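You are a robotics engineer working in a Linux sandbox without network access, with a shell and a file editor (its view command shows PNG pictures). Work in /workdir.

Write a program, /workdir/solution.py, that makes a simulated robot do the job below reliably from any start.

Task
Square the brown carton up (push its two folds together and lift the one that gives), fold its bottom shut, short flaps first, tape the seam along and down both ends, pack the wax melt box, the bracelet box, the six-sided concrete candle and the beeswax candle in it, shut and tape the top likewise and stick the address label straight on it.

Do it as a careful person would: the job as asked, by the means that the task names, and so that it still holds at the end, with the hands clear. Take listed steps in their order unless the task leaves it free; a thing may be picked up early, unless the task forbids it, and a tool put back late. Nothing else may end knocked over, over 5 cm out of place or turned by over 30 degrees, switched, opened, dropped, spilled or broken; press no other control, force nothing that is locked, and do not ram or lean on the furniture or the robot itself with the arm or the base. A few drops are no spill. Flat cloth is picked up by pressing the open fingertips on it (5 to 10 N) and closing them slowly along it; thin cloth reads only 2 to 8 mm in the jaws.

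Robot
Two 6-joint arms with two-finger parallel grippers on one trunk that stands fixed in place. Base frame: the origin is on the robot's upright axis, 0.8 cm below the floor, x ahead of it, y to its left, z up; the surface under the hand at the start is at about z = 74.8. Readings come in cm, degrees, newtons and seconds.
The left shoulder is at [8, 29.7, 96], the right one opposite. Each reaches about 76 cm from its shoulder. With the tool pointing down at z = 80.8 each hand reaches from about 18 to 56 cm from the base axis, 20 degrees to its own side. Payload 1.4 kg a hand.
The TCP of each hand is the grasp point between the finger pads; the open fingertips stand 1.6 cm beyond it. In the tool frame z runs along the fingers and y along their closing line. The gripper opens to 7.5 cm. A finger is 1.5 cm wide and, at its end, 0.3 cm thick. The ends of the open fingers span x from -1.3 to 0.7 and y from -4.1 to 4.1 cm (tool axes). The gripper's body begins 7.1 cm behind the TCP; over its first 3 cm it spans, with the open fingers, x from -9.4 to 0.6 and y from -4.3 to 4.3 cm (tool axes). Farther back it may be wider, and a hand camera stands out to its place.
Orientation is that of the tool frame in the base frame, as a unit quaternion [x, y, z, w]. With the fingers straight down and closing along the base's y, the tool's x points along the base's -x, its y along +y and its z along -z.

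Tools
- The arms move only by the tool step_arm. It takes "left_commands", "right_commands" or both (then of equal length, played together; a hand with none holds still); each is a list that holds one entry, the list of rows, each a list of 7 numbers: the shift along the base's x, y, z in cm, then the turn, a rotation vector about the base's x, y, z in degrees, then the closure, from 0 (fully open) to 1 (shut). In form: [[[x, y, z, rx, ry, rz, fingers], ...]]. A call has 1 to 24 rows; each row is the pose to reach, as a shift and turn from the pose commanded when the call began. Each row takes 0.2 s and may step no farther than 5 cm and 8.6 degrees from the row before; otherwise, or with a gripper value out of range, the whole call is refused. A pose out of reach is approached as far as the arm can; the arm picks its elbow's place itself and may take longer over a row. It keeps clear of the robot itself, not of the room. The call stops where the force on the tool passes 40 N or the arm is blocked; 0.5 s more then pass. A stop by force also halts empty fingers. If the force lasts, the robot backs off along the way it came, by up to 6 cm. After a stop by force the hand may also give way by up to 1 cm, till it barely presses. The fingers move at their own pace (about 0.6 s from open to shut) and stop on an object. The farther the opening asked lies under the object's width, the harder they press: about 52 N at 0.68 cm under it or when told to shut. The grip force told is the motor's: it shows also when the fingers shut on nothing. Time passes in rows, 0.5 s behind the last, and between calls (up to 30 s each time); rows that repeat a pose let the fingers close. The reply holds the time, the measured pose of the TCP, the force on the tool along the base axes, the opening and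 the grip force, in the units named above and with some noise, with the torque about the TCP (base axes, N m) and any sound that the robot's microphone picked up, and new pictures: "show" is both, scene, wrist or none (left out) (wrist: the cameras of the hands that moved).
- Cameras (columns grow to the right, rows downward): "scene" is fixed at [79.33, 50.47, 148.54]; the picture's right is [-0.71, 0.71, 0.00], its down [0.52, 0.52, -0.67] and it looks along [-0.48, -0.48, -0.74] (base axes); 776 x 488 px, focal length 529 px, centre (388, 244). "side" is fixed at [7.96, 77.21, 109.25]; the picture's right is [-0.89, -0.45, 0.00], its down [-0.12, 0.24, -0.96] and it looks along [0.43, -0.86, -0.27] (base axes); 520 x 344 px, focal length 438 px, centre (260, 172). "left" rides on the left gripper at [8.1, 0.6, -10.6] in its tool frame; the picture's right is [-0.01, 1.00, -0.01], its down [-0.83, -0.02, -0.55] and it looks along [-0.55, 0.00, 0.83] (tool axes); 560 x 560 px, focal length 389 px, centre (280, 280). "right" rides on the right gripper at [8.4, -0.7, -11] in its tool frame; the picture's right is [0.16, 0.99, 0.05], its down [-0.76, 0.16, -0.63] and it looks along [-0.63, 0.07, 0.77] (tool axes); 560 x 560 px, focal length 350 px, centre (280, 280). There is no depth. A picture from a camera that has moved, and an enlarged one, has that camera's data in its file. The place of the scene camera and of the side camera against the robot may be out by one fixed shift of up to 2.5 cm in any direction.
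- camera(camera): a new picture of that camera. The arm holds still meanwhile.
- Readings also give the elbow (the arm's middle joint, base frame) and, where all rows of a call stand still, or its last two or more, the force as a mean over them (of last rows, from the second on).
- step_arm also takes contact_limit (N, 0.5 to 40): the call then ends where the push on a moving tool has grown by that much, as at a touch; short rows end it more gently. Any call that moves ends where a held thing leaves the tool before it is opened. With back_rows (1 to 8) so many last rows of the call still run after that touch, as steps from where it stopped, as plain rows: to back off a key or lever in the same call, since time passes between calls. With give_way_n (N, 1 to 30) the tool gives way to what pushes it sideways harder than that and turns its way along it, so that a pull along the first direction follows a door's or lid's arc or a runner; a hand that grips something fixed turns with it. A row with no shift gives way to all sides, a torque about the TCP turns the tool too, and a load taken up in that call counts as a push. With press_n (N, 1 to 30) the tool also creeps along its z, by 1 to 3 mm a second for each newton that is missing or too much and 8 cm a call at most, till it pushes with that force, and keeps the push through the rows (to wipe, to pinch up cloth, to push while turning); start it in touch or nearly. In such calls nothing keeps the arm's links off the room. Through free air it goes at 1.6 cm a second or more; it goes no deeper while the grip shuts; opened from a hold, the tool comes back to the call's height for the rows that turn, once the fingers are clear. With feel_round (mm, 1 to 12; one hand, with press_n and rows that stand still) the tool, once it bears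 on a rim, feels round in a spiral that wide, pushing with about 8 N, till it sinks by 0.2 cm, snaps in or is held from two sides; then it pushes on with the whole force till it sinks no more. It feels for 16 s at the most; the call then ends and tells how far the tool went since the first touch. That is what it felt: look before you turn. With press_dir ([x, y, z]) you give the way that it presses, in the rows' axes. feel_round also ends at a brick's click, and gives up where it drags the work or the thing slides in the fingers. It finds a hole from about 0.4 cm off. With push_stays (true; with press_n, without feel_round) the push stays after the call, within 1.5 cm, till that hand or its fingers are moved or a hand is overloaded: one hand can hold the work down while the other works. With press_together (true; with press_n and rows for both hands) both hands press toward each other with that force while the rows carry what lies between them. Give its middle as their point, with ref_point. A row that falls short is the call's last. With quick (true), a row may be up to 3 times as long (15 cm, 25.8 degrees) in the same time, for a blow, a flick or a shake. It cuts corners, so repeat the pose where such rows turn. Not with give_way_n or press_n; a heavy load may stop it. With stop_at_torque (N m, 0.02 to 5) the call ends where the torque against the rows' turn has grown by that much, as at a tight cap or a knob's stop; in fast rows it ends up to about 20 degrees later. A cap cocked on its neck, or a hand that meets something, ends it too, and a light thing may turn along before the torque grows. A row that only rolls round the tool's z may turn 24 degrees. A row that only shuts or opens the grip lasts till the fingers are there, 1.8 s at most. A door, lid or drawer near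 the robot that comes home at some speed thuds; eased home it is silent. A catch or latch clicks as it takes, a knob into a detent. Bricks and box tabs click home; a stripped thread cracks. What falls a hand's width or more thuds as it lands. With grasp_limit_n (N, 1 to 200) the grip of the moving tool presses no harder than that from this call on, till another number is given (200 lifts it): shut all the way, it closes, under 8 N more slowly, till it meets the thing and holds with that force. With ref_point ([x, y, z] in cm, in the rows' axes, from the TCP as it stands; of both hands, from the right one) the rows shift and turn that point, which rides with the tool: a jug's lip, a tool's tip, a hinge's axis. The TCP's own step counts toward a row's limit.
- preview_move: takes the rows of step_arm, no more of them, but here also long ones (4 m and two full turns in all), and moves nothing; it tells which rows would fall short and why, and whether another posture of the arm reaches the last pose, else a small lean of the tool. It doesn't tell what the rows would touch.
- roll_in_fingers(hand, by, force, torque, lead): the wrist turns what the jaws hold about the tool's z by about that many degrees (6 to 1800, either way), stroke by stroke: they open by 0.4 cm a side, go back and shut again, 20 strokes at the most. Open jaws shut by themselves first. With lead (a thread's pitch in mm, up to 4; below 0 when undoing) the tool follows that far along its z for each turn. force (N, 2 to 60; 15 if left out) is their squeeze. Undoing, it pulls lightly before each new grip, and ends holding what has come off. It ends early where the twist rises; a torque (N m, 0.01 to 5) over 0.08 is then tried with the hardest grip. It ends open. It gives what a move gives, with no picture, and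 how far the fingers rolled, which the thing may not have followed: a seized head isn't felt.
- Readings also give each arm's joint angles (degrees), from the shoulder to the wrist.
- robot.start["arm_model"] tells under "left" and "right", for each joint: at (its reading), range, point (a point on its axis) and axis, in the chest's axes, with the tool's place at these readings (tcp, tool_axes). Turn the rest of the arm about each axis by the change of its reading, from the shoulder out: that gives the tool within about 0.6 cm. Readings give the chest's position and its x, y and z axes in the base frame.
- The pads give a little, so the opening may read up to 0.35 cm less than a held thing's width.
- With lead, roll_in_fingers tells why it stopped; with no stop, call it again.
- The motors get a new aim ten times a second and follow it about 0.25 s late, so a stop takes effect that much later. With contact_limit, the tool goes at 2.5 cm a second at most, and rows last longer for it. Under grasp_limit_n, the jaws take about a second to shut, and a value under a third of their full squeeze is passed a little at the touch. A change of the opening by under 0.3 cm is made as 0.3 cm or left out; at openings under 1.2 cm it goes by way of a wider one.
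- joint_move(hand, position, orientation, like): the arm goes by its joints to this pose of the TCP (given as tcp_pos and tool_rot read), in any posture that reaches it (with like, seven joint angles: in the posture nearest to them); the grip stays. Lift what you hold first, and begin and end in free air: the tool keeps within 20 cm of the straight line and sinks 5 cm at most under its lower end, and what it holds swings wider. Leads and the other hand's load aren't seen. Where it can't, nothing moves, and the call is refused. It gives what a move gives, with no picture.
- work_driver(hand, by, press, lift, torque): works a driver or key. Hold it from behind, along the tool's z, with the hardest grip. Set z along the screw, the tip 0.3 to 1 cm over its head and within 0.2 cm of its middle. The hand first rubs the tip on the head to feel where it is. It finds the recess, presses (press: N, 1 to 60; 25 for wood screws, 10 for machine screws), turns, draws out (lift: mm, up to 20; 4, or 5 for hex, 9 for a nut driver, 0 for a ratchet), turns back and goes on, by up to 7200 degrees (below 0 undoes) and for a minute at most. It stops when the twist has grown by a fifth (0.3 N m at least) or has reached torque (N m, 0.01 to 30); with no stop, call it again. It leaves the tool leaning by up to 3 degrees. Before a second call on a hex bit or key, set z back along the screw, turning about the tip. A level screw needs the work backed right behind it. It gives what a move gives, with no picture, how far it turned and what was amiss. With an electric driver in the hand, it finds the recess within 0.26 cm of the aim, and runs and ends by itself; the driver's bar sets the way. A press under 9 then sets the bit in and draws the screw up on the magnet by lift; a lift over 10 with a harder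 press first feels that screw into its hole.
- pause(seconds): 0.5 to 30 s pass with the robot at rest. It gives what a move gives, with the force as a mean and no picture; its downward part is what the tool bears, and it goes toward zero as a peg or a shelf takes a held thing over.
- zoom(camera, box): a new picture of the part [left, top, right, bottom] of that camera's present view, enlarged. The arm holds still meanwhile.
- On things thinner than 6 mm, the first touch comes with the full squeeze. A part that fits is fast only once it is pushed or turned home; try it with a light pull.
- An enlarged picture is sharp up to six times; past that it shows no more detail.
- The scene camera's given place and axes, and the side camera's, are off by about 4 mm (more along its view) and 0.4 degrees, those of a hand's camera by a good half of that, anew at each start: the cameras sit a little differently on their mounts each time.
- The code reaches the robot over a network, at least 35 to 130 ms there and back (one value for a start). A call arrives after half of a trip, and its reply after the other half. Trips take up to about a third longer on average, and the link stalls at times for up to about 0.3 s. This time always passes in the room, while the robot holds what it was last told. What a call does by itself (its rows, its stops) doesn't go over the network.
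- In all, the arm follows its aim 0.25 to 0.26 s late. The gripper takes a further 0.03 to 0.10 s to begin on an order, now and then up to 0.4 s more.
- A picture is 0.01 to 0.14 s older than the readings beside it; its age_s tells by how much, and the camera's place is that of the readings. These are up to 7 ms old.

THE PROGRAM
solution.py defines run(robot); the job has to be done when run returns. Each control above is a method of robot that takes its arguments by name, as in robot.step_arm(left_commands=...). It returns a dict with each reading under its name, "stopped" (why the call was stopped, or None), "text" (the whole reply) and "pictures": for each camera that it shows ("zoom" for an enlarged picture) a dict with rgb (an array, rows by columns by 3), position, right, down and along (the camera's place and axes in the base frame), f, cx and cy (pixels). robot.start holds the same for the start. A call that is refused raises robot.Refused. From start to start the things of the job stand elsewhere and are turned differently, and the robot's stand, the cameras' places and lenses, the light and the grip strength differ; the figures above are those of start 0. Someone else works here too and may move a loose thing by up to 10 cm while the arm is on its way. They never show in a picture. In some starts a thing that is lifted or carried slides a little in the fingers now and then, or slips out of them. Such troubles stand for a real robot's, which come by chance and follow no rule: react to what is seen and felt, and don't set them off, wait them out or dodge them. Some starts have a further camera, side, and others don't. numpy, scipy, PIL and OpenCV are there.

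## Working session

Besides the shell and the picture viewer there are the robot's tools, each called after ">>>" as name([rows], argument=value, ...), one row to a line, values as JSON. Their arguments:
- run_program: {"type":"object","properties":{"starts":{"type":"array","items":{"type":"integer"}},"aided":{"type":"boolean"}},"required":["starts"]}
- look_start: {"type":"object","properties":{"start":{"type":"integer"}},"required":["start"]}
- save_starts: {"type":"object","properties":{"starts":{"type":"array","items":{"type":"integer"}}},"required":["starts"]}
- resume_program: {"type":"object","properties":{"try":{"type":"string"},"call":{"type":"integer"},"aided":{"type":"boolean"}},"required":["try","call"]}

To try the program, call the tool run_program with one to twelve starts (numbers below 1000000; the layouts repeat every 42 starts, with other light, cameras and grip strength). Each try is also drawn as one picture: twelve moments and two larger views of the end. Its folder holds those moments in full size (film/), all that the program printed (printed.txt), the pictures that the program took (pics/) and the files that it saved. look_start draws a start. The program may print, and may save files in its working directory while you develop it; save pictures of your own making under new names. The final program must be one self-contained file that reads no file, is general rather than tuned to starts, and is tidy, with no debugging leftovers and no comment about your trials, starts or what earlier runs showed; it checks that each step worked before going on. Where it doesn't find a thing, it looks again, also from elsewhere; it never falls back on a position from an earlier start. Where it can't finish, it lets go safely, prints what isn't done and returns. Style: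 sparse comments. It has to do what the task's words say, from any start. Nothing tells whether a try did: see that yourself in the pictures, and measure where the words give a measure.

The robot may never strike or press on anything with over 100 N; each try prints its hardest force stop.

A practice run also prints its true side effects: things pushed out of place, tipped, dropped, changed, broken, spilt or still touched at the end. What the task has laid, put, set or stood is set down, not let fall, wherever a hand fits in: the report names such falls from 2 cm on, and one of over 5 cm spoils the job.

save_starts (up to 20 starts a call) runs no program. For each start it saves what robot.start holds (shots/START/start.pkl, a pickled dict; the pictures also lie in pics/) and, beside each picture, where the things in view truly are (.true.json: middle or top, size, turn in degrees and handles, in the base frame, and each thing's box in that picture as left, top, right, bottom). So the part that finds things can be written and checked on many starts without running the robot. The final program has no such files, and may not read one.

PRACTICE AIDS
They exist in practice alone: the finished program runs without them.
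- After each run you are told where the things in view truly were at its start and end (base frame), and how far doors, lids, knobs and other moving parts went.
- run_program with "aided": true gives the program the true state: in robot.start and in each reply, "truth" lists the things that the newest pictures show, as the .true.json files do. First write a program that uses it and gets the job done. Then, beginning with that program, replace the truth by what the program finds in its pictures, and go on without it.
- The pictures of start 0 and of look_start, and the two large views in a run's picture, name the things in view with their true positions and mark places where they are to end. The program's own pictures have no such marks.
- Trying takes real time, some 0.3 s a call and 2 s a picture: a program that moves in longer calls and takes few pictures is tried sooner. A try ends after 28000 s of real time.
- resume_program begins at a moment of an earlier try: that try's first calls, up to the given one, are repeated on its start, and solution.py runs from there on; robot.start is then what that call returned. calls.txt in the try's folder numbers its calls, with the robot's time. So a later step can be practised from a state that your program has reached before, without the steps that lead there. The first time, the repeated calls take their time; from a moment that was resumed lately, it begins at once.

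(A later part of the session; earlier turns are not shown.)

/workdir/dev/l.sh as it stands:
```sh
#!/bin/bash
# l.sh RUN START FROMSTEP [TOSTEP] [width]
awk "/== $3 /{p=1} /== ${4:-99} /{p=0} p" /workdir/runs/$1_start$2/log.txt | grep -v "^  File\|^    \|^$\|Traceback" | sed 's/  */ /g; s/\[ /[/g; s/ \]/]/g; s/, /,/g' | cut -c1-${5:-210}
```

```bash
cd /workdir; sed -n 1,260p src/g_carton.py
```

```text
# ---------------------------------------------------------------- the carton

FORK = 2.2
FOOTPRINT = np.stack(grid(np.linspace(-10.5, 10.5, 7), np.linspace(-7.5, 7.5, 5), [0]), -1)
LEFT_FLAP, NEAR_FLAP, RIGHT_FLAP, FAR_FLAP = range(5, 9)
STANDING_SPREAD = (1.5, 1.5, 0, 5, 2, 8, 8, 8, 8, 0)
TAPED_SPREAD = (1.5, 1.5, 0, 5, 0, 0, 0, 0, 0, 0)


def flap_evidence(x, flap, views):
    shape = standing_carton(x)
    return evidence([shape.pop(3 * flap + 1)], views, shape, .35)


def right_fold(corner):
    return vec(LONG / 2 + SHORT * cos(corner), 0, BOARD + SHORT * sin(corner))


def poke_fold(side, opening, out, height, push=0., down=0., tilt=33.):
    """With one fingertip on the table, the other one's edge is as high as that fold's crease."""
    fold = right_fold(FLAT)[0] if side < 0 else -LONG / 2
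    return Aim(vec(fold - side * (out + (opening + .6) * cos(tilt)), 0, height), leaning(tilt, 90 - 90 * side, 90),
               closure(opening), vec(side * push, 0, -down), vec(-.3, side * (opening / 2 + .3), 1.6))


def stop_fold(corner, push=0.):
    """The left fingertips at the lying carton's left fold; they yield as its wall leans over."""
    return poke_fold(1, 0, np.interp(corner, (104, 135), (0, 6)), max(0, corner - 110) / 16, push, 0,
                     np.interp(corner, (45, 95), (33, 48)))


def fork_fold(corner, push=0.):
    """The right fingers as a fork round the lying carton's right fold."""
    fold, seat = right_fold(corner), vec(-.3, 0, np.interp(corner, (40, 90, 135), (.2, 1, 1.5)))
    return Aim(fold, leaning(np.interp(corner, (25, 95, 135), (50, 42, 24)), 180, 90), closure(FORK),
               -push * unit(fold + LONG / 2 * X), seat)


def pinch(hinge, angle=0., grip=None):
    """The right fingers round the middle of a long flap that leans toward +y by the angle."""
    R = turn(-angle * X)
    return Aim(hinge + 5 * R[:, 2], R @ leaning(40, 0, 0), grip, by=ZERO)


def pinch_right_flap(rim, angle=0.):
    return pinch(vec(0, -SHORT / 2 - BOARD / 2, rim), angle)


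def pinch_left_flap(rim, angle=0.):
    return pinch(vec(0, SHORT / 2 + BOARD / 2, rim), -angle)


def push_short_flap(side, rim, angle, push, radius, face=1):
    """Closed fingers on the outer (1) or inner (-1) face of the short flap at that side of the crosswise carton."""
    inward = -side * X
    normal = face * (inward * cos(angle) - Z * sin(angle))
    lean = np.interp(angle, (-60, 0, 110, 160), (.7, .36, .36, -.08)) * (face > 0)
    R = frame(lean * inward - .3 * Y - Z, X)
    point = vec(side * LONG / 2, 1.5, rim) + radius * (inward * sin(angle) + Z * cos(angle)) - .5 * normal
    return Aim(point, R, 1, push * normal, vec(-.4, 0, 1.6))


def span_short_flaps(rim, x, y, z, down=0.):
    """The left fingertips on the far short flap, and the heel of that hand on the near one."""
    return Aim(vec(x, y, rim + z), turn(-5 * X) @ leaning(39, 0, 180), 1, -down * Z, vec(-5.4, 0, -1.8))


def push_left_flap(rim, y, z, down=0., tilt=78., x=-1.5, ahead=0., roll=0.):
    """The left fingers, nearly level and across the carton."""
    return Aim(vec(x, y, rim + z), leaning(tilt, -90, -90) @ spin(roll), 1, vec(ahead, 0, -down))


def back_wall(rim, out, up=0.):
    """The left fingertips keep the carton from sliding their way."""
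    return Aim(vec(-3.5, SHORT / 2 + .5 + out, rim - 1.5 + up), leaning(65, -90, -90), .1)


def push_right_flap(rim, y, z, down=0.):
    return Aim(vec(-4.5, y, rim + z), frame(vec(.75, .9, -1), Y), 1, -down * Z)


def hold_right_flap(rim, y, z, down=0.):
    return Aim(vec(-3.3, y, rim + z), leaning(32, 70, 70), 1, -down * Z)


def on_right_flap(angle, radius):
    """The y and the height of a point on its outer face."""
    return radius * sin(angle) - BOARD * cos(angle) - SHORT / 2, radius * cos(angle) + BOARD * sin(angle)


def press_right_edge(rim, azimuth, angle, push=0.):
    """The underside of the right fingers on the flap's edge."""
    R = leaning(np.interp(angle, (40, 85), (68, 38)), azimuth, azimuth + 205)
    return Aim(vec(4.2, *on_right_flap(angle, FLAP)) + rim * Z, R, 1,
               push * vec(0, np.interp(angle, (20, 45), (.35, .1)), -.9), vec(-3.2, 0, -.9))


class Folder(Handler):
    """Sets the carton up and works its flaps."""

    taped, sounds = False, ()

    def choose_site(self, sites, cost, outline, aims, ignore=()):
        """The best site for work on the carton, which there covers the outline."""
        others = self.screens(self.carton, *ignore)
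        points = seen_from_base(sites[:, None], Aim(outline, np.eye(3))).point
        cost = cost + 2 * lack(self.inset(points).min(1), 2.5) + lack(clearance(points + Z, 0, others), 3)
        series = {arm: postures(arm, sites, own) for arm, own in aims.items()}
        best, flaw = self.rig.choose(series, cost, 2, opening=2, shape=others, alone=True)
        log('site', sites[best], 'flaw %.1f cost %.1f' % (flaw, cost[best]), *[margin(q[best]).round() for q in series.values()])
        return sites[best]

    def sites(self, xs, ys, yaws):
        return np.stack(grid(xs, ys, [self.level], yaws), -1)

    def drag_way(self, goal, fraction):
        """Where the flat carton is on its way to the goal: it moves off first and turns later."""
        start = self.carton.x
        yaw = start[3] + wrap(goal[..., 3] - start[3]) * fraction ** 1.5
        a, b = (x[..., :3] + SHORT / 2 * toward(x[..., 3]) for x in (start, goal))
        middle = b + (a - b) * (1 - fraction) ** 1.5
        return np.concatenate([middle - SHORT / 2 * toward(yaw), yaw[..., None]], -1)

    def swept(self, goal, fractions):
        x, y = grid(np.linspace(-LONG / 2, LONG / 2 + SHORT, 15), np.linspace(-1, 1, 11) * (TALL / 2 + FLAP))
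        sheet = Aim(np.c_[x, y, 0 * x + 1], np.eye(3))
        return np.concatenate([seen_from_base(self.drag_way(goal, f)[..., None, :], sheet).point for f in fractions], -2)

    def make_room(self):
        """Chooses where to square the carton, and moves what lies in the way or will be hard to get at."""
        now = self.carton.x[:4]
        sites = np.vstack([now, self.sites(range(36, 54, 2), range(-4, 21, 2), range(-110, -69, 10))])
        cost = norm(wrap(sites - vec(43, 8, self.level, -90)) / vec(8, 8, 1, 25), axis=1) / 2 + .6 * (sites != now).any(1)
        aims = {self.left: [poke_fold(1, 0, 1.5, 0), *map(stop_fold, (100, 118, 135))],
                self.right: [poke_fold(-1, 1, 1.5, 0), fork_fold(90), fork_fold(135)]}
        aims[self.right] += [seen_from_base(vec(0, 0, 0, 180), aim) for aim in self.tube_pinch(90)]
        self.goal = self.choose_site(sites, cost, dots([cuboid(-12, 27, -9, 13, 0, 0)]), aims, [*self.goods, self.gun])
        zone = [self.swept(self.goal, np.linspace(.4, 1, 4)), self.work_zone()]
        for arm, own in aims.items():
            centres, radii = arm.balls(postures(arm, self.goal, own), 2)
            zone += [(centres + np.outer(radii, unit(out - Z))).reshape(-1, 3) for out in (X, Y, -X, -Y)]
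        zone = np.vstack(zone)
        for item in [*sorted(self.goods, key=lambda good: norm(good.x[:3] - shoulder(1)) - 5 * good.height), self.gun]:
            if self.room_for(item, item.x, zone) < 1 or self.awkward(item, item.x) > (1.5 if item is self.gun else 4):
                self.rig.stand_by(self.rig.other(self.arm_for(item)))
                self.set_aside(item, np.vstack([zone, self.swept(self.goal, (0, .2))]))

    def drag(self):
        """Slides the flat carton under two fingertips to where both hands reach its folds."""
        for _ in range(8):
            self.find(self.left, self.carton, 36)
            now = self.carton.x[:4]
            off = wrap(self.goal - now)
            if norm(off[:2]) < 2.2 and abs(off[3]) < 5:
                return
            way = [self.drag_way(self.goal, f) for f in np.linspace(0, min(1, 50 / (abs(off[3]) + 1)) ** .67, 5)]
            back = spin(-(now[3] + way[-1][3]) / 2)
            nearer = np.interp((now[:3] + SHORT / 2 * toward(now[3]))[0], (42, 52), (0, 4))
            aims = {}
            for arm in self.rig.arms:
                point = SHORT / 2 * X + back @ vec(-nearer, 10 * arm.side, 1.2)
                tilt = np.arange(8, 36, 3)
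                R = back @ leaning(tilt, -30 * arm.side, 0)
                q = np.concatenate([postures(arm, site, [Aim(point, R)]) for site in way], 1)
                aims[arm] = Aim(point, R[np.argmin(lack(margin(q).min(1), 10) + tilt / 20)], 1)
                self.go(arm, now, above(aims[arm], 5))
            self.play(now, {arm: [above(aim, .7)] for arm, aim in aims.items()}, 2)
            pressing = dict(press_n=4, press_dir=[0, 0, -1])
            self.rig.move({arm: [arm.order] for arm in aims}, rest=6, **pressing)
            paths = {}
            for arm, aim in aims.items():
                along = [seen_from_base(site, above(aim, .7)) for site in way]
                paths[arm] = [arm.to(b.point + 1.6 * unit(b.point - a.point), b.R) for a, b in zip(along, along[1:])]
            self.rig.move(paths, .7, **pressing)
            self.play(way[-1], {arm: [above(aim, 7)] for arm, aim in aims.items()}, 2)
            self.carton.x[:4] = way[-1]
            self.rig.stand_by(self.right)
        raise Failed('the flat carton does not slide into place')

    def break_open(self, attempt):
        """Pushes the flat carton's folds together at their creases and lifts the right one as it gives."""
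        site, arms = self.carton.x, self.rig.arms
        openings, push = {self.left: 0, self.right: (1.1, .8, 1.45)[attempt % 3]}, min(24 + 3 * attempt, 31)
        tops = dict.fromkeys(arms, 0)

        def both(out, lift, *forces):
            return {arm: [poke_fold(arm.side, openings[arm], out, tops[arm] + lift[arm is self.right], *forces)]
                    for arm in arms}

        def arc(*stages):
            paths = {arm: [] for arm in arms}
            for corner, force in stages:
                fold = right_fold(corner)
                (left,), (right,) = both(0, (0, 0), force, force * fold[2] / 30).values()
                paths[self.left].append(left)
                paths[self.right].append(right._replace(point=right.point + fold - right_fold(FLAT)))
            self.play(site, paths, .9, rest=2)

        for arm, (aim,) in both(1.3, (3, 3)).items():
            self.go(arm, site, aim)
        touching = both(1.3, (-.7, -.7))
        self.play(site, touching, rest=2)
        tops = {arm: arm.point(aim.by)[2] - self.level for arm, (aim,) in touching.items()}
        log('tops', vec([*tops.values()]))
        self.play(site, both(1.3, (.1, .1)))
        self.play(site, both(0, (0, 0), 9, 1.5), .5)
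        self.play(site, both(0, (0, 1.5), 11, 1))
        span = norm(self.left.point() - self.right.point())
        self.play(site, both(0, (0, 1.5), push, 1), .6, rest=2)
        arc((14, .7 * push), (24, 11), (36, 9))
        log('shrink', span - norm(self.left.point() - self.right.point()))
        if span - norm(self.left.point() - self.right.point()) > 1:
            arc((50, 6), (70, 4))
            self.rig.wait(3)
            arc((55, 2), (40, 0), (30, -3))
            site[4] = 40
        else:
            arc((8, 6), (FLAT, 0))
        self.rig.move({arm: [arm.shifted(up * Z - 3 * arm.side * toward(site[3])) for up in (1, 5)] for arm in arms}, 1.5)

    def bend_over(self, furthest, seconds):
        """Leads the right fold on past square and holds it there, since the card springs back."""
        site = self.carton.x
        corner = site[4]
        self.go(self.left, site, above(stop_fold(corner), 0, 4))
        self.go(self.right, site, above(fork_fold(corner), 0, 4)._replace(grip=closure(3.5)))
        stages = [(corner, 0), *((angle, 4) for angle in np.linspace(corner, 100, 6)),
                  *((angle, 2) for angle in np.linspace(105, furthest, 4))]
        self.play(site, {self.left: [stop_fold(*stage) for stage in stages],
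                         self.right: [fork_fold(*stage) for stage in stages]}, .8)
        self.rig.wait(seconds)
        self.play(site, {self.left: [above(stop_fold(furthest), 1, 3)] * 3,
                         self.right: [fork_fold(115), fork_fold(100), above(fork_fold(90), 0, 5)]})
        site[4] = 88

    def watch_angle(self, slack, *angles):
        """Measures the place of the lying or tumbling carton and its angle, trying the likelier ones first."""
        carton = self.carton
        views = [self.rig.look(arm, carton.middle, 36, 45) for arm in self.rig.arms] + [self.rig.scene(carton.middle, 24)]
        best = Fit(0, None, None)
        for options, yaws in zip((*angles, np.hstack(angles)), (*[range(-18, 19, 6)] * 2, range(-90, 90, 9))):
            guesses = [x for angle in np.unique(options)
                       for x in search(carton.model, np.r_[carton.x[:4], angle], 13, yaws, views, 1.5, 1)]
            found = best_fit(carton.model, guesses, (1.5, 1.5, 0, 5, slack), views, window=1.5)
            log('tube', round(found.evidence, 2), found.x, miss(carton, found.x), flaps())
            best = max(best, found, key=lambda found: found.evidence)
            if best.evidence > SURE:
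                break
        if best.evidence < .35:
            raise Failed('the carton is not where it was left')
        carton.x = best.x

    def watch_tube(self):
        self.watch_angle(8, np.maximum(self.carton.x[4] + vec(-10, 0, 10), FLAT), np.arange(FLAT, 110, 10))

    def square(self):
        carton, furthest, seconds = self.carton, 132, 15
        for attempt in range(8):
```

```bash
cd /workdir; sed -n 260,470p src/g_carton.py; cat src/y_run.py
```

```text
        for attempt in range(8):
            if carton.x[4] < 18:
                self.drag()
                self.break_open(attempt)
            elif carton.x[4] < 86 - attempt / 2:
                if carton.x[4] > 70:
                    furthest, seconds = 137, 30
                self.bend_over(furthest, seconds)
            else:
                return
            self.watch_tube()
        raise Failed('the carton does not stay square')

    @staticmethod
    def tube_pinch(corner):
        """The way onto the near flap of the lying carton's upper wall, seen from the carton turned round."""
        hinge = vec(-SHORT * cos(corner), TALL / 2, SHORT * sin(corner) + .5)
        return [above(pinch(hinge - 2 * Z, 60, 0), 0, 5.5), pinch(hinge - Z, 65, 0), pinch(hinge + Z, 70)]

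    def crosswise_site(self, rim):
        sites = self.sites(np.arange(38, 50), np.arange(-6, 7), range(65, 96, 5))
        aims = {arm: [push_short_flap(arm.side, rim, angle, 0, 5.5) for angle in (-30, 45, 150)] for arm in self.rig.arms}
        aims[self.right] += [pinch_right_flap(rim), above(pinch_right_flap(rim), 5)]
        cost = norm((sites - vec(41, 0, self.level, 90)) / vec(8, 8, 1, 25), axis=1)
        return self.choose_site(sites, cost, FOOTPRINT, aims)

    def stand(self):
        """Lifts the tube by a bottom flap and stands it crosswise, bottom up."""
        carton, arm = self.carton, self.right
        self.rig.stand_by(self.left)
        site, (near, onto, level) = carton.x[:4] + vec(0, 0, 0, 180), self.tube_pinch(carton.x[4])
        goal, standing = self.crosswise_site(TALL + FLAP), pinch_right_flap(TALL + FLAP)
        self.go(arm, site, near)
        self.play(site, {arm: [onto]}, 1.5)
        self.rig.grip(arm, .7, 20)
        self.play(site, {arm: [level]})
        self.take(arm, carton, (.15, .7), 20)
        hinge = level.point - 5 * vec(0, sin(70), cos(70))
        way = [seen_from_base(site, pinch(hinge + up * Z, angle)) for up, angle in ((7, 60), (10, 40))]
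        way += [seen_from_base(goal, aim) for aim in (pinch(vec(0, -4.7, TALL + FLAP + 6), 20), above(standing, 3))]
        self.play(np.zeros(4), {arm: way}, 2, swing=5, rest=2)
        self.play(goal, {arm: [standing]}, .5)
        carton.model, carton.x = standing_carton, np.r_[goal, 90, np.zeros(5)]
        self.release(carton, goal, 4.5)
        self.play(goal, {arm: [above(standing, 1, 6)]}, 2)

    def watch(self, *arms):
        """Measures the standing carton's place and flaps."""
        carton, rig = self.carton, self.rig
        target, best = carton.x[:3] + rim_height(carton.x) * Z, Fit(0, None, None)
        views = [rig.look(arm, target, 32, 50) for arm in arms] + [rig.scene(carton.middle, 22)]
        spread, enough = (TAPED_SPREAD, .32) if self.taped else (STANDING_SPREAD, .4)
        loose = range(4) if arms and not self.taped else ()
        for reach, yaws in ((0, ()), (14, range(-24, 25, 6)), (21, range(-90, 90, 8))):
            guesses = search(standing_carton, carton.x, reach, yaws, views, 1.5, 3) if reach else [carton.x]
            _, x, places = best_fit(standing_carton, guesses, spread, views, window=1.5)
            for view, place in zip(views, places):
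                view.eye, view.R = place
            for flap in loose:
                options = [np.r_[x[:5 + flap], angle, x[6 + flap:]] for angle in np.r_[x[5 + flap], -72:110:5]]
                x = max(options, key=lambda x: flap_evidence(x, flap, views) - min(abs(x - carton.x)[5 + flap], 30) / 600)
            found = fit(standing_carton, x, spread, views, .6)
            log('watch', round(found.evidence, 2), found.x.round(1), miss(carton, found.x), flaps())
            best = max(best, found, key=lambda found: found.evidence)
            if best.evidence > enough + .07:
                break
        if best.evidence < enough:
            raise Failed('the carton is not standing as it should')
        carton.x = best.x
        return views

    def bend_short_flaps(self, furthest, seconds):
        carton, arms = self.carton, self.rig.arms
        rim, paths = rim_height(carton.x) - BOARD, {}
        for arm, flap in zip(arms, (FAR_FLAP, NEAR_FLAP)):
            angle, push = carton.x[flap], partial(push_short_flap, arm.side, rim)
            self.go(arm, carton.x, push(angle - 25, 0, 9.5))
            paths[arm] = [push(angle - 14, 0, 6.5)] + [push(a, min(6, (a - angle) / 12), np.interp(a, (40, 110), (5.5, 4.3)))
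                                                       for a in np.linspace(angle, furthest, 9)]
        self.play(carton.x, paths, .8)
        self.rig.wait(seconds)
        back = ((.8 * furthest, 3, 4.3), (.57 * furthest, 0, 4.5), (25, 0, 8))
        self.play(carton.x, {arm: [push_short_flap(arm.side, rim, *stage) for stage in back] for arm in arms})
        carton.x[[NEAR_FLAP, FAR_FLAP]] = .61 * furthest
        self.watch(*arms)
        return carton.x[[NEAR_FLAP, FAR_FLAP]].min()

    def fold_short_flaps(self):
        """Bends them far past level, so that they stay level when let go."""
        self.watch(*self.rig.arms)
        self.clear_long_flaps()
        if not any(self.bend_short_flaps(*bend) > 82 for bend in ((148, 8), (158, 12), (168, 20))):
            raise Failed('the short flaps do not stay folded')

    def carry(self, goal):
        """Moves the standing carton by its right flap."""
        carton, arm = self.carton, self.right
        for attempt in range(4):
            off = wrap(goal - carton.x[:4])
            if norm(off[:2]) < 1.5 + attempt / 4 and abs(off[3]) < 5 + attempt:
                return
            grasp = pinch_right_flap(rim_height(carton.x), carton.x[RIGHT_FLAP])
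            self.rig.stand_by(self.left)
            self.go(arm, carton.x, above(grasp, 3, 4)._replace(grip=closure(5)))
            self.play(carton.x, {arm: [grasp]}, 2)
            self.take(arm, carton, (.15, .7), 30)
            way = [seen_from_base(carton.x[:4] + f * off, above(grasp, .5)) for f in np.linspace(0, 1, 8)]
            self.play(np.zeros(4), {arm: [*way, seen_from_base(goal, grasp)]}, 1.2, swing=4, rest=2)
            self.settle(arm, goal, grasp, .8)
            self.rig.move({arm: [Order(*arm.told, None)]}, 1)
            self.release(carton, goal, 4)
            self.rig.move({arm: [arm.shifted(3 * Z - 4 * arm.order.R[:, 2])]})
            self.watch(*self.rig.arms)
        raise Failed('the carton does not get to its place')

    def crease_long_flap(self, flap, furthest):
        """Breaks the stiff crease in the fingers, since a push would slide the light carton away."""
        site, arm = self.carton.x, self.right
        pinched = partial(pinch_left_flap if flap == LEFT_FLAP else pinch_right_flap, rim_height(site))
        self.rig.stand_by(self.left)
        self.go(arm, site, above(pinched(site[flap]), 3, 4)._replace(grip=closure(5)))
        self.play(site, {arm: [pinched(site[flap])]}, 2)
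        self.rig.grip(arm, 1, 40)
        bending = [pinched(angle)._replace(force=-7 * Z) for angle in np.linspace(site[flap], furthest, 4)]
        site[flap] = furthest - 21 * np.sign(furthest)
        self.play(site, {arm: [*bending, pinched(site[flap])]}, swing=3)
        self.rig.grip(arm, closure(4))
        self.play(site, {arm: [above(pinched(site[flap]), 2, 5)]}, 2)

    def clear_long_flaps(self):
        """A long flap that leans in at all would jam the short ones."""
        for flap in (LEFT_FLAP, RIGHT_FLAP):
            for furthest in (-28, -36):
                if self.carton.x[flap] > 1.5 * (1 - self.rig.attempt):
                    self.crease_long_flap(flap, furthest)
                    self.watch(*self.rig.arms)

    def plough_right_flap(self, rim):
        """The left hand meanwhile backs the light carton."""
        site, left, right = self.carton.x, self.left, self.right
        push, hold = partial(push_right_flap, rim), partial(hold_right_flap, rim)
        self.go(left, site, back_wall(rim, 2.5))
        self.play(site, {left: [back_wall(rim, -.3)]})
        self.go(right, site, push(-10.8, 5.8))
        self.play(site, {right: [push(-8, 5.8), push(-4.3, 5.2, 1)]}, .7)
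        self.play(site, {right: [push(.4, 4.8), push(-.1, 2.5, 2), push(-1.6, .6, 7), push(-3.4, .6, 12)]}, .8)
        self.play(site, {left: [back_wall(rim, 3.5, 1)]}, 2)
        self.play(site, {right: [push(-4.4, 1, 1), hold(-4.8, 1, 1), hold(-3.6, .3, 17)]})

    def trap_short_flaps(self, rim):
        """The left hand holds both springy short flaps down until the right long flap leans over them."""
        site, left, right = self.carton.x, self.left, self.right
        span, start = partial(span_short_flaps, rim), site[RIGHT_FLAP]
        press = max((partial(press_right_edge, rim, azimuth) for azimuth in range(46, 77, 2)),
                    key=lambda aim: min(margin(postures(right, site, [aim(start), aim(40), aim(88)])).min(), 14))
        self.rig.stand_by(right)
        self.go(left, site, span(.3, 1.8, 9))
        self.play(site, {left: [span(.3, 1.8, 3.5), span(-.2, 1.8, 1.2, 3), span(-1.3, 1.8, -.4, 8)]}, .8, rest=3)
        self.go(right, site, above(press(start), 2.5))
        self.play(site, {right: [press(start), *(press(angle, 7.5) for angle in np.linspace(start, max(start, 27), 4))]}, .7)
        self.play(site, {left: [span(-1.8, 2.4, 1), span(-4, 2.8, 5), span(-5.5, 3.5, 10), span(-5, 10, 11)]}, 1.5)
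        self.play(site, {right: [press(angle, 5.5) for angle in (45, 60, 75, 88)]}, .7)
        self.rig.wait(5)
        self.play(site, {right: [press(75, 3), press(62, 1), press(50), above(press(48), 4)]})
        site[[NEAR_FLAP, RIGHT_FLAP, FAR_FLAP]] = 86, 48, 86
        self.watch(left, right)
        if self.carton.x[RIGHT_FLAP] < 30:
            raise Failed('the long flap does not get over the short ones')

    def lower_right_flap(self, rim):
        """Follows the leaning flap's arc, since a finger that slides on it drags the carton along."""
        site, hold = self.carton.x, partial(hold_right_flap, rim)
        arc = [hold(*on_right_flap(angle, 3.9), down) for angle, down in np.linspace((site[RIGHT_FLAP], 0), (90, 17), 5)]
        self.go(self.right, site, above(arc[0], 0, 4))
        self.play(site, {self.right: arc}, .7)

    def fold_left_flap(self, rim):
        """The right hand meanwhile keeps its flap and the carton down."""
        carton, left, right = self.carton, self.left, self.right
        site, push, hold = carton.x, partial(push_left_flap, rim), partial(hold_right_flap, rim)
        site[[NEAR_FLAP, RIGHT_FLAP, FAR_FLAP]] = 90
        self.watch(left)
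        self.go(left, carton.x, push(11, 6.4, 0, 62))
        anchor = right.point()
        self.play(carton.x, {left: [push(8, 6.4, 0, 62), push(4.5, 6.3, 0, 66), push(1.5, 6), push(0, 5), push(-1.6, 3.5)]}, .7)
        slid = np.pad(1.2 * (right.point() - anchor)[:2], (0, len(site) - 2))
        site, carton.x = site + slid, carton.x + slid
        self.play(carton.x, {left: [push(-2, 2), push(-2.4, .6, 3), push(-2.4, -.1, 14)]}, .7)
        self.play(site, {right: [hold(-3.6, .6), hold(-4.4, 3), push_right_flap(rim, -7.6, 10)]}, 1.5)
        self.play(carton.x, {left: [push(-2.4, -.1, 14, roll=28)]})
        carton.x[LEFT_FLAP] = 90

    def fold_long_flaps(self):
        """Ends with the left fingers across both flaps."""
        carton = self.carton
        rim = rim_height(carton.x) + .1
        if carton.x[RIGHT_FLAP] < 30:
            self.carry(self.taping_site(rim))
        if carton.x[[NEAR_FLAP, FAR_FLAP]].min() < 78 and carton.x[RIGHT_FLAP] < 30:
            self.trap_short_flaps(rim)
        elif carton.x[[LEFT_FLAP, RIGHT_FLAP]].max() < 18:
            self.crease_long_flap(LEFT_FLAP, 48)
        (self.plough_right_flap if carton.x[RIGHT_FLAP] < 30 else self.lower_right_flap)(rim)
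        self.fold_left_flap(rim)
        self.seat = carton.x
        self.watch(self.right)
        moved = wrap(carton.x - self.seat)
        if carton.x[[LEFT_FLAP, RIGHT_FLAP]].min() < 78 or norm(moved[:2]) > 3 or abs(moved[3]) > 10:
            raise Failed('the long flaps are not shut')


# ---------------------------------------------------------------- the job

ATTEMPTS = 6


class Job(Packer):
    STEPS = (('survey', 'finding the things'),
             ('make_room', 'making room for the carton'),
             ('square', 'squaring the carton'),
             ('stand', 'standing it bottom up'),
             ('fold_short_flaps', 'folding the short bottom flaps'),
             ('fold_long_flaps', 'folding the long bottom flaps'),
             ('take_gun', 'taking the tape gun'),
             ('tape', 'taping the bottom'),
             ('turn_over', 'turning the carton over'),
             ('open_top', 'opening its top'),
             ('pack', 'packing the goods'),
             ('fold_top_short_flaps', 'folding the short top flaps'),
             ('fold_long_flaps', 'folding the long top flaps'),
             ('take_gun', 'taking the tape gun again'),
             ('tape', 'taping the top'),
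             ('label', 'sticking the label on'),
             ('smooth_label', 'smoothing the label down'),
             ('put_gun_back', 'putting the tape gun back'))

    def withdraw(self, arm):
        p, R = arm.pose()
        back, up, ahead, aside = grid((0, 3, 6), (3, 6, 9, 12), (-3, 0, 3), (-3, 0, 3, 6, 9))
        shifts = np.c_[ahead, aside * arm.side, up] - np.outer(back, R[:, 2])
        q = arm.joints(p + shifts[:, None] * vec(.5, 1)[:, None], R, ZERO)
        cost = norm(shifts - 7 * Z + 3 * R[:, 2], axis=1) / 5 + 4 * lack(self.rig.other(arm).distance(*arm.balls(q)).min(1), 10)
        best, _ = self.rig.choose({arm: q}, cost)
        self.rig.move({arm: [arm.to(p + fraction * shifts[best], R, by=ZERO) for fraction in (0, .5, 1)]}, 1.5)

    def note_slip(self, thing):
        arm, carton = thing.held, self.carton
        carried = arm.point(arm.load.mean(0)) - corners(thing.shape).mean(0)
        self.release(thing, thing.x[:4] + np.r_[carried[:2], 0, 0], 4)
        thing.upset = True
        if thing in self.goods and carton.model is standing_carton and carton.holds(thing.middle):
            thing.packed = carton.slot_of(thing.x)

    def back_off(self, *arms):
        """Frees the hands after a mishap."""
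        for thing in self.things:
            if thing.held and (thing is self.carton or thing.held.width < thing.span - 1):
                self.note_slip(thing)
        for arm in sorted(arms, key=lambda arm: -arm.point()[2]):
            if self.rig.gap(arm, arm.q) < 2.5:
                with suppress(Failed):
                    self.withdraw(arm)
        for thing in self.things:
            if thing.held:
                self.put(thing, thing.x, thing.grasp)

    def recover(self, step):
        if step == 'take_gun':
            return self.back_off(self.right)
        self.back_off(*self.rig.arms)
        if step in ('survey', 'make_room', 'put_gun_back'):
            return
        if self.carton.model is lying_carton:
            self.watch_tube()
        elif self.carton.model is tumbling_carton:
            self.watch_tumbling()
        elif step == 'tape':
            self.prepare_to_tape_again()
        else:
            self.watch(*self.rig.arms)

    def do(self, step):
        for attempt in range(ATTEMPTS):
            self.rig.attempt = min(attempt, 3)
            try:
                if attempt:
                    self.recover(step)
                return getattr(self, step)()
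            except self.rig.troubles as trouble:
                log('!!TROUBLE', trouble)
                if attempt == ATTEMPTS - 1:
                    raise

    def give_up(self):
        for action in (partial(self.back_off, *self.rig.arms), *(partial(self.rig.stand_by, arm) for arm in self.rig.arms)):
            try:
                action()
            except self.rig.troubles as trouble:
                print('The hands may not be clear:', trouble)


def run(robot):
    job = Job(robot)
    for done, (step, _) in enumerate(job.STEPS):
        try:
            job.do(step)
        except job.rig.troubles as trouble:
            job.give_up()
            print(f'Stopped because {trouble}. Not done:', ', '.join(words for _, words in job.STEPS[done:]))
            return
    print('The carton is packed, taped and labelled.')
```

```bash
cd /workdir; dev/l.sh 083 27 7 7 200 | head -90
```

```text
(no output)
```

```bash
cd /workdir; cat dev/l.sh; ls runs | tail -5; grep -n "roller\|sounds\|strip" runs/083_start27/log.txt | cut -c1-170 | head -64; cat dev/roll.py
```

```text
#!/bin/bash
# l.sh RUN START FROMSTEP [TOSTEP] [width]
awk "/== $3 /{p=1} /== ${4:-99} /{p=0} p" /workdir/runs/$1_start$2/log.txt | grep -v "^  File\|^    \|^$\|Traceback" | sed 's/  */ /g; s/\[ /[/g; s/ \]/]/g; s/, /,/g' | cut -c1-${5:-210}
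083_start88
083_start90
083_start91
083_start92
083_start93
237:264 538s roller [14.9 -1.1  3.3] 36 true [14.  -0.4  2.7] 38 -3 88 f [ 3  3 -2] [0.  0.7 0. ]
239:265 540s roller [14.4  0.8 -1.2] 45 true [14.   1.  -1.7] 46 -9 89 f [ 1  0 -1] [-0.   0.2  0. ]
241:266 541s roller [14.4  0.1 -3.8] 53 true [13.4  0.7 -4.2] 54 -15 89 f [ 1  1 -3] [-0.   0.1  0. ]
244:268 545s roller [12.8  0.2 -4.2] 57 true [12.3  0.8 -4.4] 57 -16 89 f [-6  1 -3] [ 0.2 -0.   0. ]
246:269 546s roller [12.9 -0.5 -2.9] 56 true [12.2  0.8 -3. ] 56 -15 89 f [-6  1 -1] [0.4 0.3 0. ]
248:270 548s roller [12.6 -0.4 -2.2] 53 true [12.3  1.  -2.4] 52 -13 87 f [-7  1  2] [0.2 0.5 0. ]
250:271 549s roller [11.7  0.3  0.5] 50 true [11.   1.5  0.3] 50 -7 89 f [-4  1 -1] [ 0.2 -0.3  0. ]
252:272 550s roller [10.9  0.2  1.1] 48 true [10.4  1.3  1. ] 48 -4 90 f [-4  0 -2] [ 0.2 -0.4  0. ]
254:273 552s roller [8.6 0.6 0.9] 50 true [7.4 1.6 0.8] 51 2 92 f [ 0  0 -4] [ 0.2 -0.7  0. ]
256:274 554s roller [7.6 0.8 0.6] 47 true [7.2 1.5 0.8] 47 5 93 f [-3 -2 -5] [ 0.2 -1.2 -0.2]
258:275 555s roller [7.7 0.4 0.7] 47 true [7.2 1.4 0.9] 47 5 94 f [-1 -2 -6] [ 0.2 -1.4 -0.2]
262:278 563s roller [ 4.8 -0.   0.6] 46 true [4.9 0.2 0.8] 46 4 93 f [-3 -2 -6] [ 0.2 -1.2 -0.2]
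264:279 565s roller [1.1 0.2 0.6] 45 true [ 1.7 -0.   0.8] 45 5 94 f [-3 -2 -6] [ 0.2 -1.3 -0.3]
266:280 568s roller [-2.7  0.1  0.6] 42 true [-1.3 -0.5  0.9] 40 4 93 f [-4 -2 -6] [ 0.2 -1.3 -0.2]
268:281 570s roller [-6.  -0.1  0.6] 36 true [-4.2 -1.   0.9] 35 3 92 f [-4 -2 -6] [ 0.2 -1.1 -0.2]
270:282 573s roller [-8.9 -0.7  0.6] 31 true [-7.1 -1.5  0.8] 30 2 91 f [-7 -3 -4] [ 0.2 -0.7 -0.2]
272:283 574s roller [-8.9 -0.3  0.7] 31 true [-7.  -1.4  0.9] 29 2 90 f [-1 -1 -6] [ 0.2 -0.5 -0.1]
275:285 580s roller [-10.1  -0.4   0.8] 30 true [-8.3 -0.5  0.7] 29 2 90 f [-5 -2 -2] [ 0.2 -0.3 -0.1]
277:286 581s roller [-11.5  -0.2   1. ] 29 true [-9.7 -0.6  0.8] 28 1 90 f [-4 -1  0] [ 0.2 -0.1 -0.1]
279:287 583s roller [-11.1  -0.1   1. ] 27 true [-9.4 -0.5  0.8] 27 1 90 f [ 0 -1 -2] [ 0.2 -0.1 -0.1]
281:288 584s roller [-9.4 -1.3  1.4] 23 true [-8.  -1.4  0.8] 24 0 86 f [ 6  4 -4] [ 1.9  0.7 -0.1]
283:289 586s roller [-7.4 -0.5  1.3] 18 true [-6.2 -0.5  0.8] 19 0 86 f [ 2  2 -4] [ 3.5  1.  -0.1]
285:290 587s roller [-6.8  0.1  0.9] 15 true [-5.5  0.1  0.8] 15 1 87 f [-1 -1 -5] [ 3.9  1.  -0.1]
287:291 590s roller [-5.1  0.3  1. ] 24 true [-3.8  0.3  0.8] 24 1 86 f [-2 -1 -4] [ 1.2  0.8 -0.1]
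289:292 592s roller [-4.1  0.6  0.9] 33 true [-2.9  0.4  0.9] 33 2 88 f [ 3  1 -8] [ 1.2  0.4 -0.1]
291:293 594s roller [-5.   1.5  0.5] 43 true [-4.1  0.   0.9] 42 4 91 f [  7   3 -14] [ 1.2 -0.5 -0.1]
293:294 596s roller [-8.5  0.3  0.4] 37 true [-6.4 -0.1  0.8] 35 3 91 f [-5 -2 -7] [ 1.2 -0.6 -0.1]
306:311 624s strip 0.7958971824023726 [ 0.15 -0.04  0.  ] -0.15041942742507786
310:316 628s strip 0.7714472455648926 [ 0.09 -0.06  0.  ] -0.14857563020271414
533:547 1102s roller [14.6 -0.7  3.3] 36 true [13.8  0.4  3.2] 38 -3 88 f [ 3  3 -2] [0.  0.4 0. ]
535:548 1104s roller [14.5  0.7 -1.1] 45 true [13.8  1.2 -1.4] 46 -9 89 f [0 0 0] [0. 0. 0.]
537:549 1106s roller [14.5 -0.1 -3.7] 53 true [13.6  0.8 -3.8] 54 -15 89 f [ 1  1 -3] [-0.   0.1  0. ]
540:551 1109s roller [12.7  0.2 -4.5] 57 true [12.5  1.1 -4.2] 57 -15 89 f [-7  0 -1] [ 0.1 -0.   0. ]
542:552 1110s roller [12.6 -0.3 -3. ] 57 true [12.4  1.1 -2.7] 56 -15 89 f [-7  1 -1] [0.1 0.2 0. ]
544:553 1112s roller [12.7 -0.6 -1.4] 55 true [12.3  1.2 -1.2] 54 -11 89 f [-7  1 -1] [0.3 0.5 0. ]
546:554 1113s roller [11.7  0.7  0.2] 53 true [11.   2.1  0.5] 53 -4 92 f [-6  0  0] [ 0.3 -0.5  0. ]
548:555 1115s roller [10.1  0.7  0.7] 53 true [9.3 2.1 0.9] 53 1 93 f [-3  0 -1] [ 0.3 -0.9  0. ]
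550:556 1116s roller [8.5 0.3 0.6] 50 true [7.6 1.5 0.9] 51 4 93 f [-2 -1 -3] [ 0.3 -1.1  0. ]
552:557 1118s roller [7.5 0.2 0.3] 48 true [7.4 1.4 1. ] 47 4 93 f [-3 -2 -5] [ 0.3 -1.2 -0.5]
554:558 1119s roller [7.9 0.  0.3] 47 true [7.6 1.2 0.9] 46 4 93 f [ 0 -1 -6] [ 0.3 -1.2 -0.5]
558:561 1127s roller [4.8 0.  0.2] 46 true [5.1 0.9 0.9] 45 4 93 f [-4 -2 -6] [ 0.3 -1.2 -0.6]
560:562 1129s roller [1.1 0.3 0.2] 45 true [1.8 0.7 0.9] 44 4 94 f [-3 -2 -6] [ 0.3 -1.4 -0.6]
562:563 1132s roller [-2.8  0.3  0.1] 42 true [-1.8  0.5  0.9] 41 4 94 f [-4 -2 -6] [ 0.3 -1.4 -0.6]
564:564 1134s roller [-6.  -0.2  0.1] 37 true [-4.7 -0.1  1. ] 35 3 93 f [-3 -1 -7] [ 0.3 -1.1 -0.6]
566:565 1137s roller [-9.  -0.6  0.2] 32 true [-7.5 -0.6  0.9] 30 2 91 f [-5 -2 -6] [ 0.3 -0.7 -0.6]
568:566 1138s roller [-9.  -0.4  0.3] 31 true [-7.7 -0.6  0.8] 30 1 91 f [ 3  1 -9] [ 0.3 -0.5 -0.5]
571:568 1144s roller [-10.1  -0.5   0.4] 30 true [-8.6 -0.4  0.9] 29 1 90 f [-2  0 -5] [ 0.3 -0.2 -0.5]
573:569 1146s roller [-11.4  -0.2   0.6] 29 true [-10.1  -0.2   0.8] 29 1 90 f [-2  0 -2] [ 0.3 -0.1 -0.5]
575:570 1147s roller [-11.   -0.1   0.6] 27 true [-9.8 -0.   0.8] 27 1 90 f [ 3  2 -4] [ 0.3  0.  -0.5]
577:571 1148s roller [-9.3 -1.2  1. ] 23 true [-8.3 -0.8  0.8] 24 0 86 f [ 4  3 -2] [ 2.   0.7 -0.5]
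579:572 1150s roller [-7.4 -0.6  0.8] 18 true [-6.6 -0.   0.9] 19 0 85 f [ 5  3 -5] [ 3.5  1.1 -0.5]
581:573 1151s roller [-6.9  0.1  0.5] 15 true [-6.   0.6  0.9] 15 1 87 f [ 3  1 -7] [ 3.9  1.  -0.5]
583:574 1154s roller [-5.   0.2  0.7] 24 true [-4.3  0.6  0.8] 25 1 86 f [ 1  1 -6] [ 1.2  0.9 -0.5]
585:575 1156s roller [-3.8  0.2  0.6] 33 true [-3.1  0.7  1. ] 33 2 87 f [ 4  2 -9] [ 1.2  0.7 -0.5]
587:576 1158s roller [-4.9  1.5  0. ] 43 true [-4.1  0.9  0.9] 42 1 90 f [  7   3 -14] [ 1.2 -0.2 -0.5]
589:577 1160s roller [-8.4  0.6 -0. ] 37 true [-7.1 -0.3  0.8] 36 0 90 f [-6 -2 -7] [ 1.2 -0.5 -0.5]
596:585 1178s sounds ['riprip', 'ripripriprip, riprip, rip', 'rip']
600:590 1184s strip 0.7659056316590562 [-0.02  0.01  0.  ] -0.01700123636980777
import re,glob,sys,numpy as np
for d in sorted(sum((glob.glob(f'/workdir/runs/{r}_start*') for r in sys.argv[1:]),[])):
    rows=[]
    for l in open(d+'/log.txt'):
        if ' roller ' in l:
            n=[float(a) for a in re.findall(r'-?\d+\.?\d*',l.split('roller')[1])]; rows.append(n)
        if ' sounds ' in l and rows:
            r=np.array(rows); rows=[]
            ok='snap' not in l and "''" not in l
            print(d[-11:].replace('_start','#'),l.split()[0],'ok ' if ok else 'BAD','y',' '.join('%.1f'%a for a in r[3:17,5]),'|yaw',' '.join('%d'%a for a in r[[3,6,9,11,12,13,15],8]),'|roll',' '.join('%d'%(a-90) for a in r[[3,9,11,13],9]),'|z',' '.join('%.1f'%a for a in r[6:10,6]),'x9 %.1f'%r[9,4])
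```

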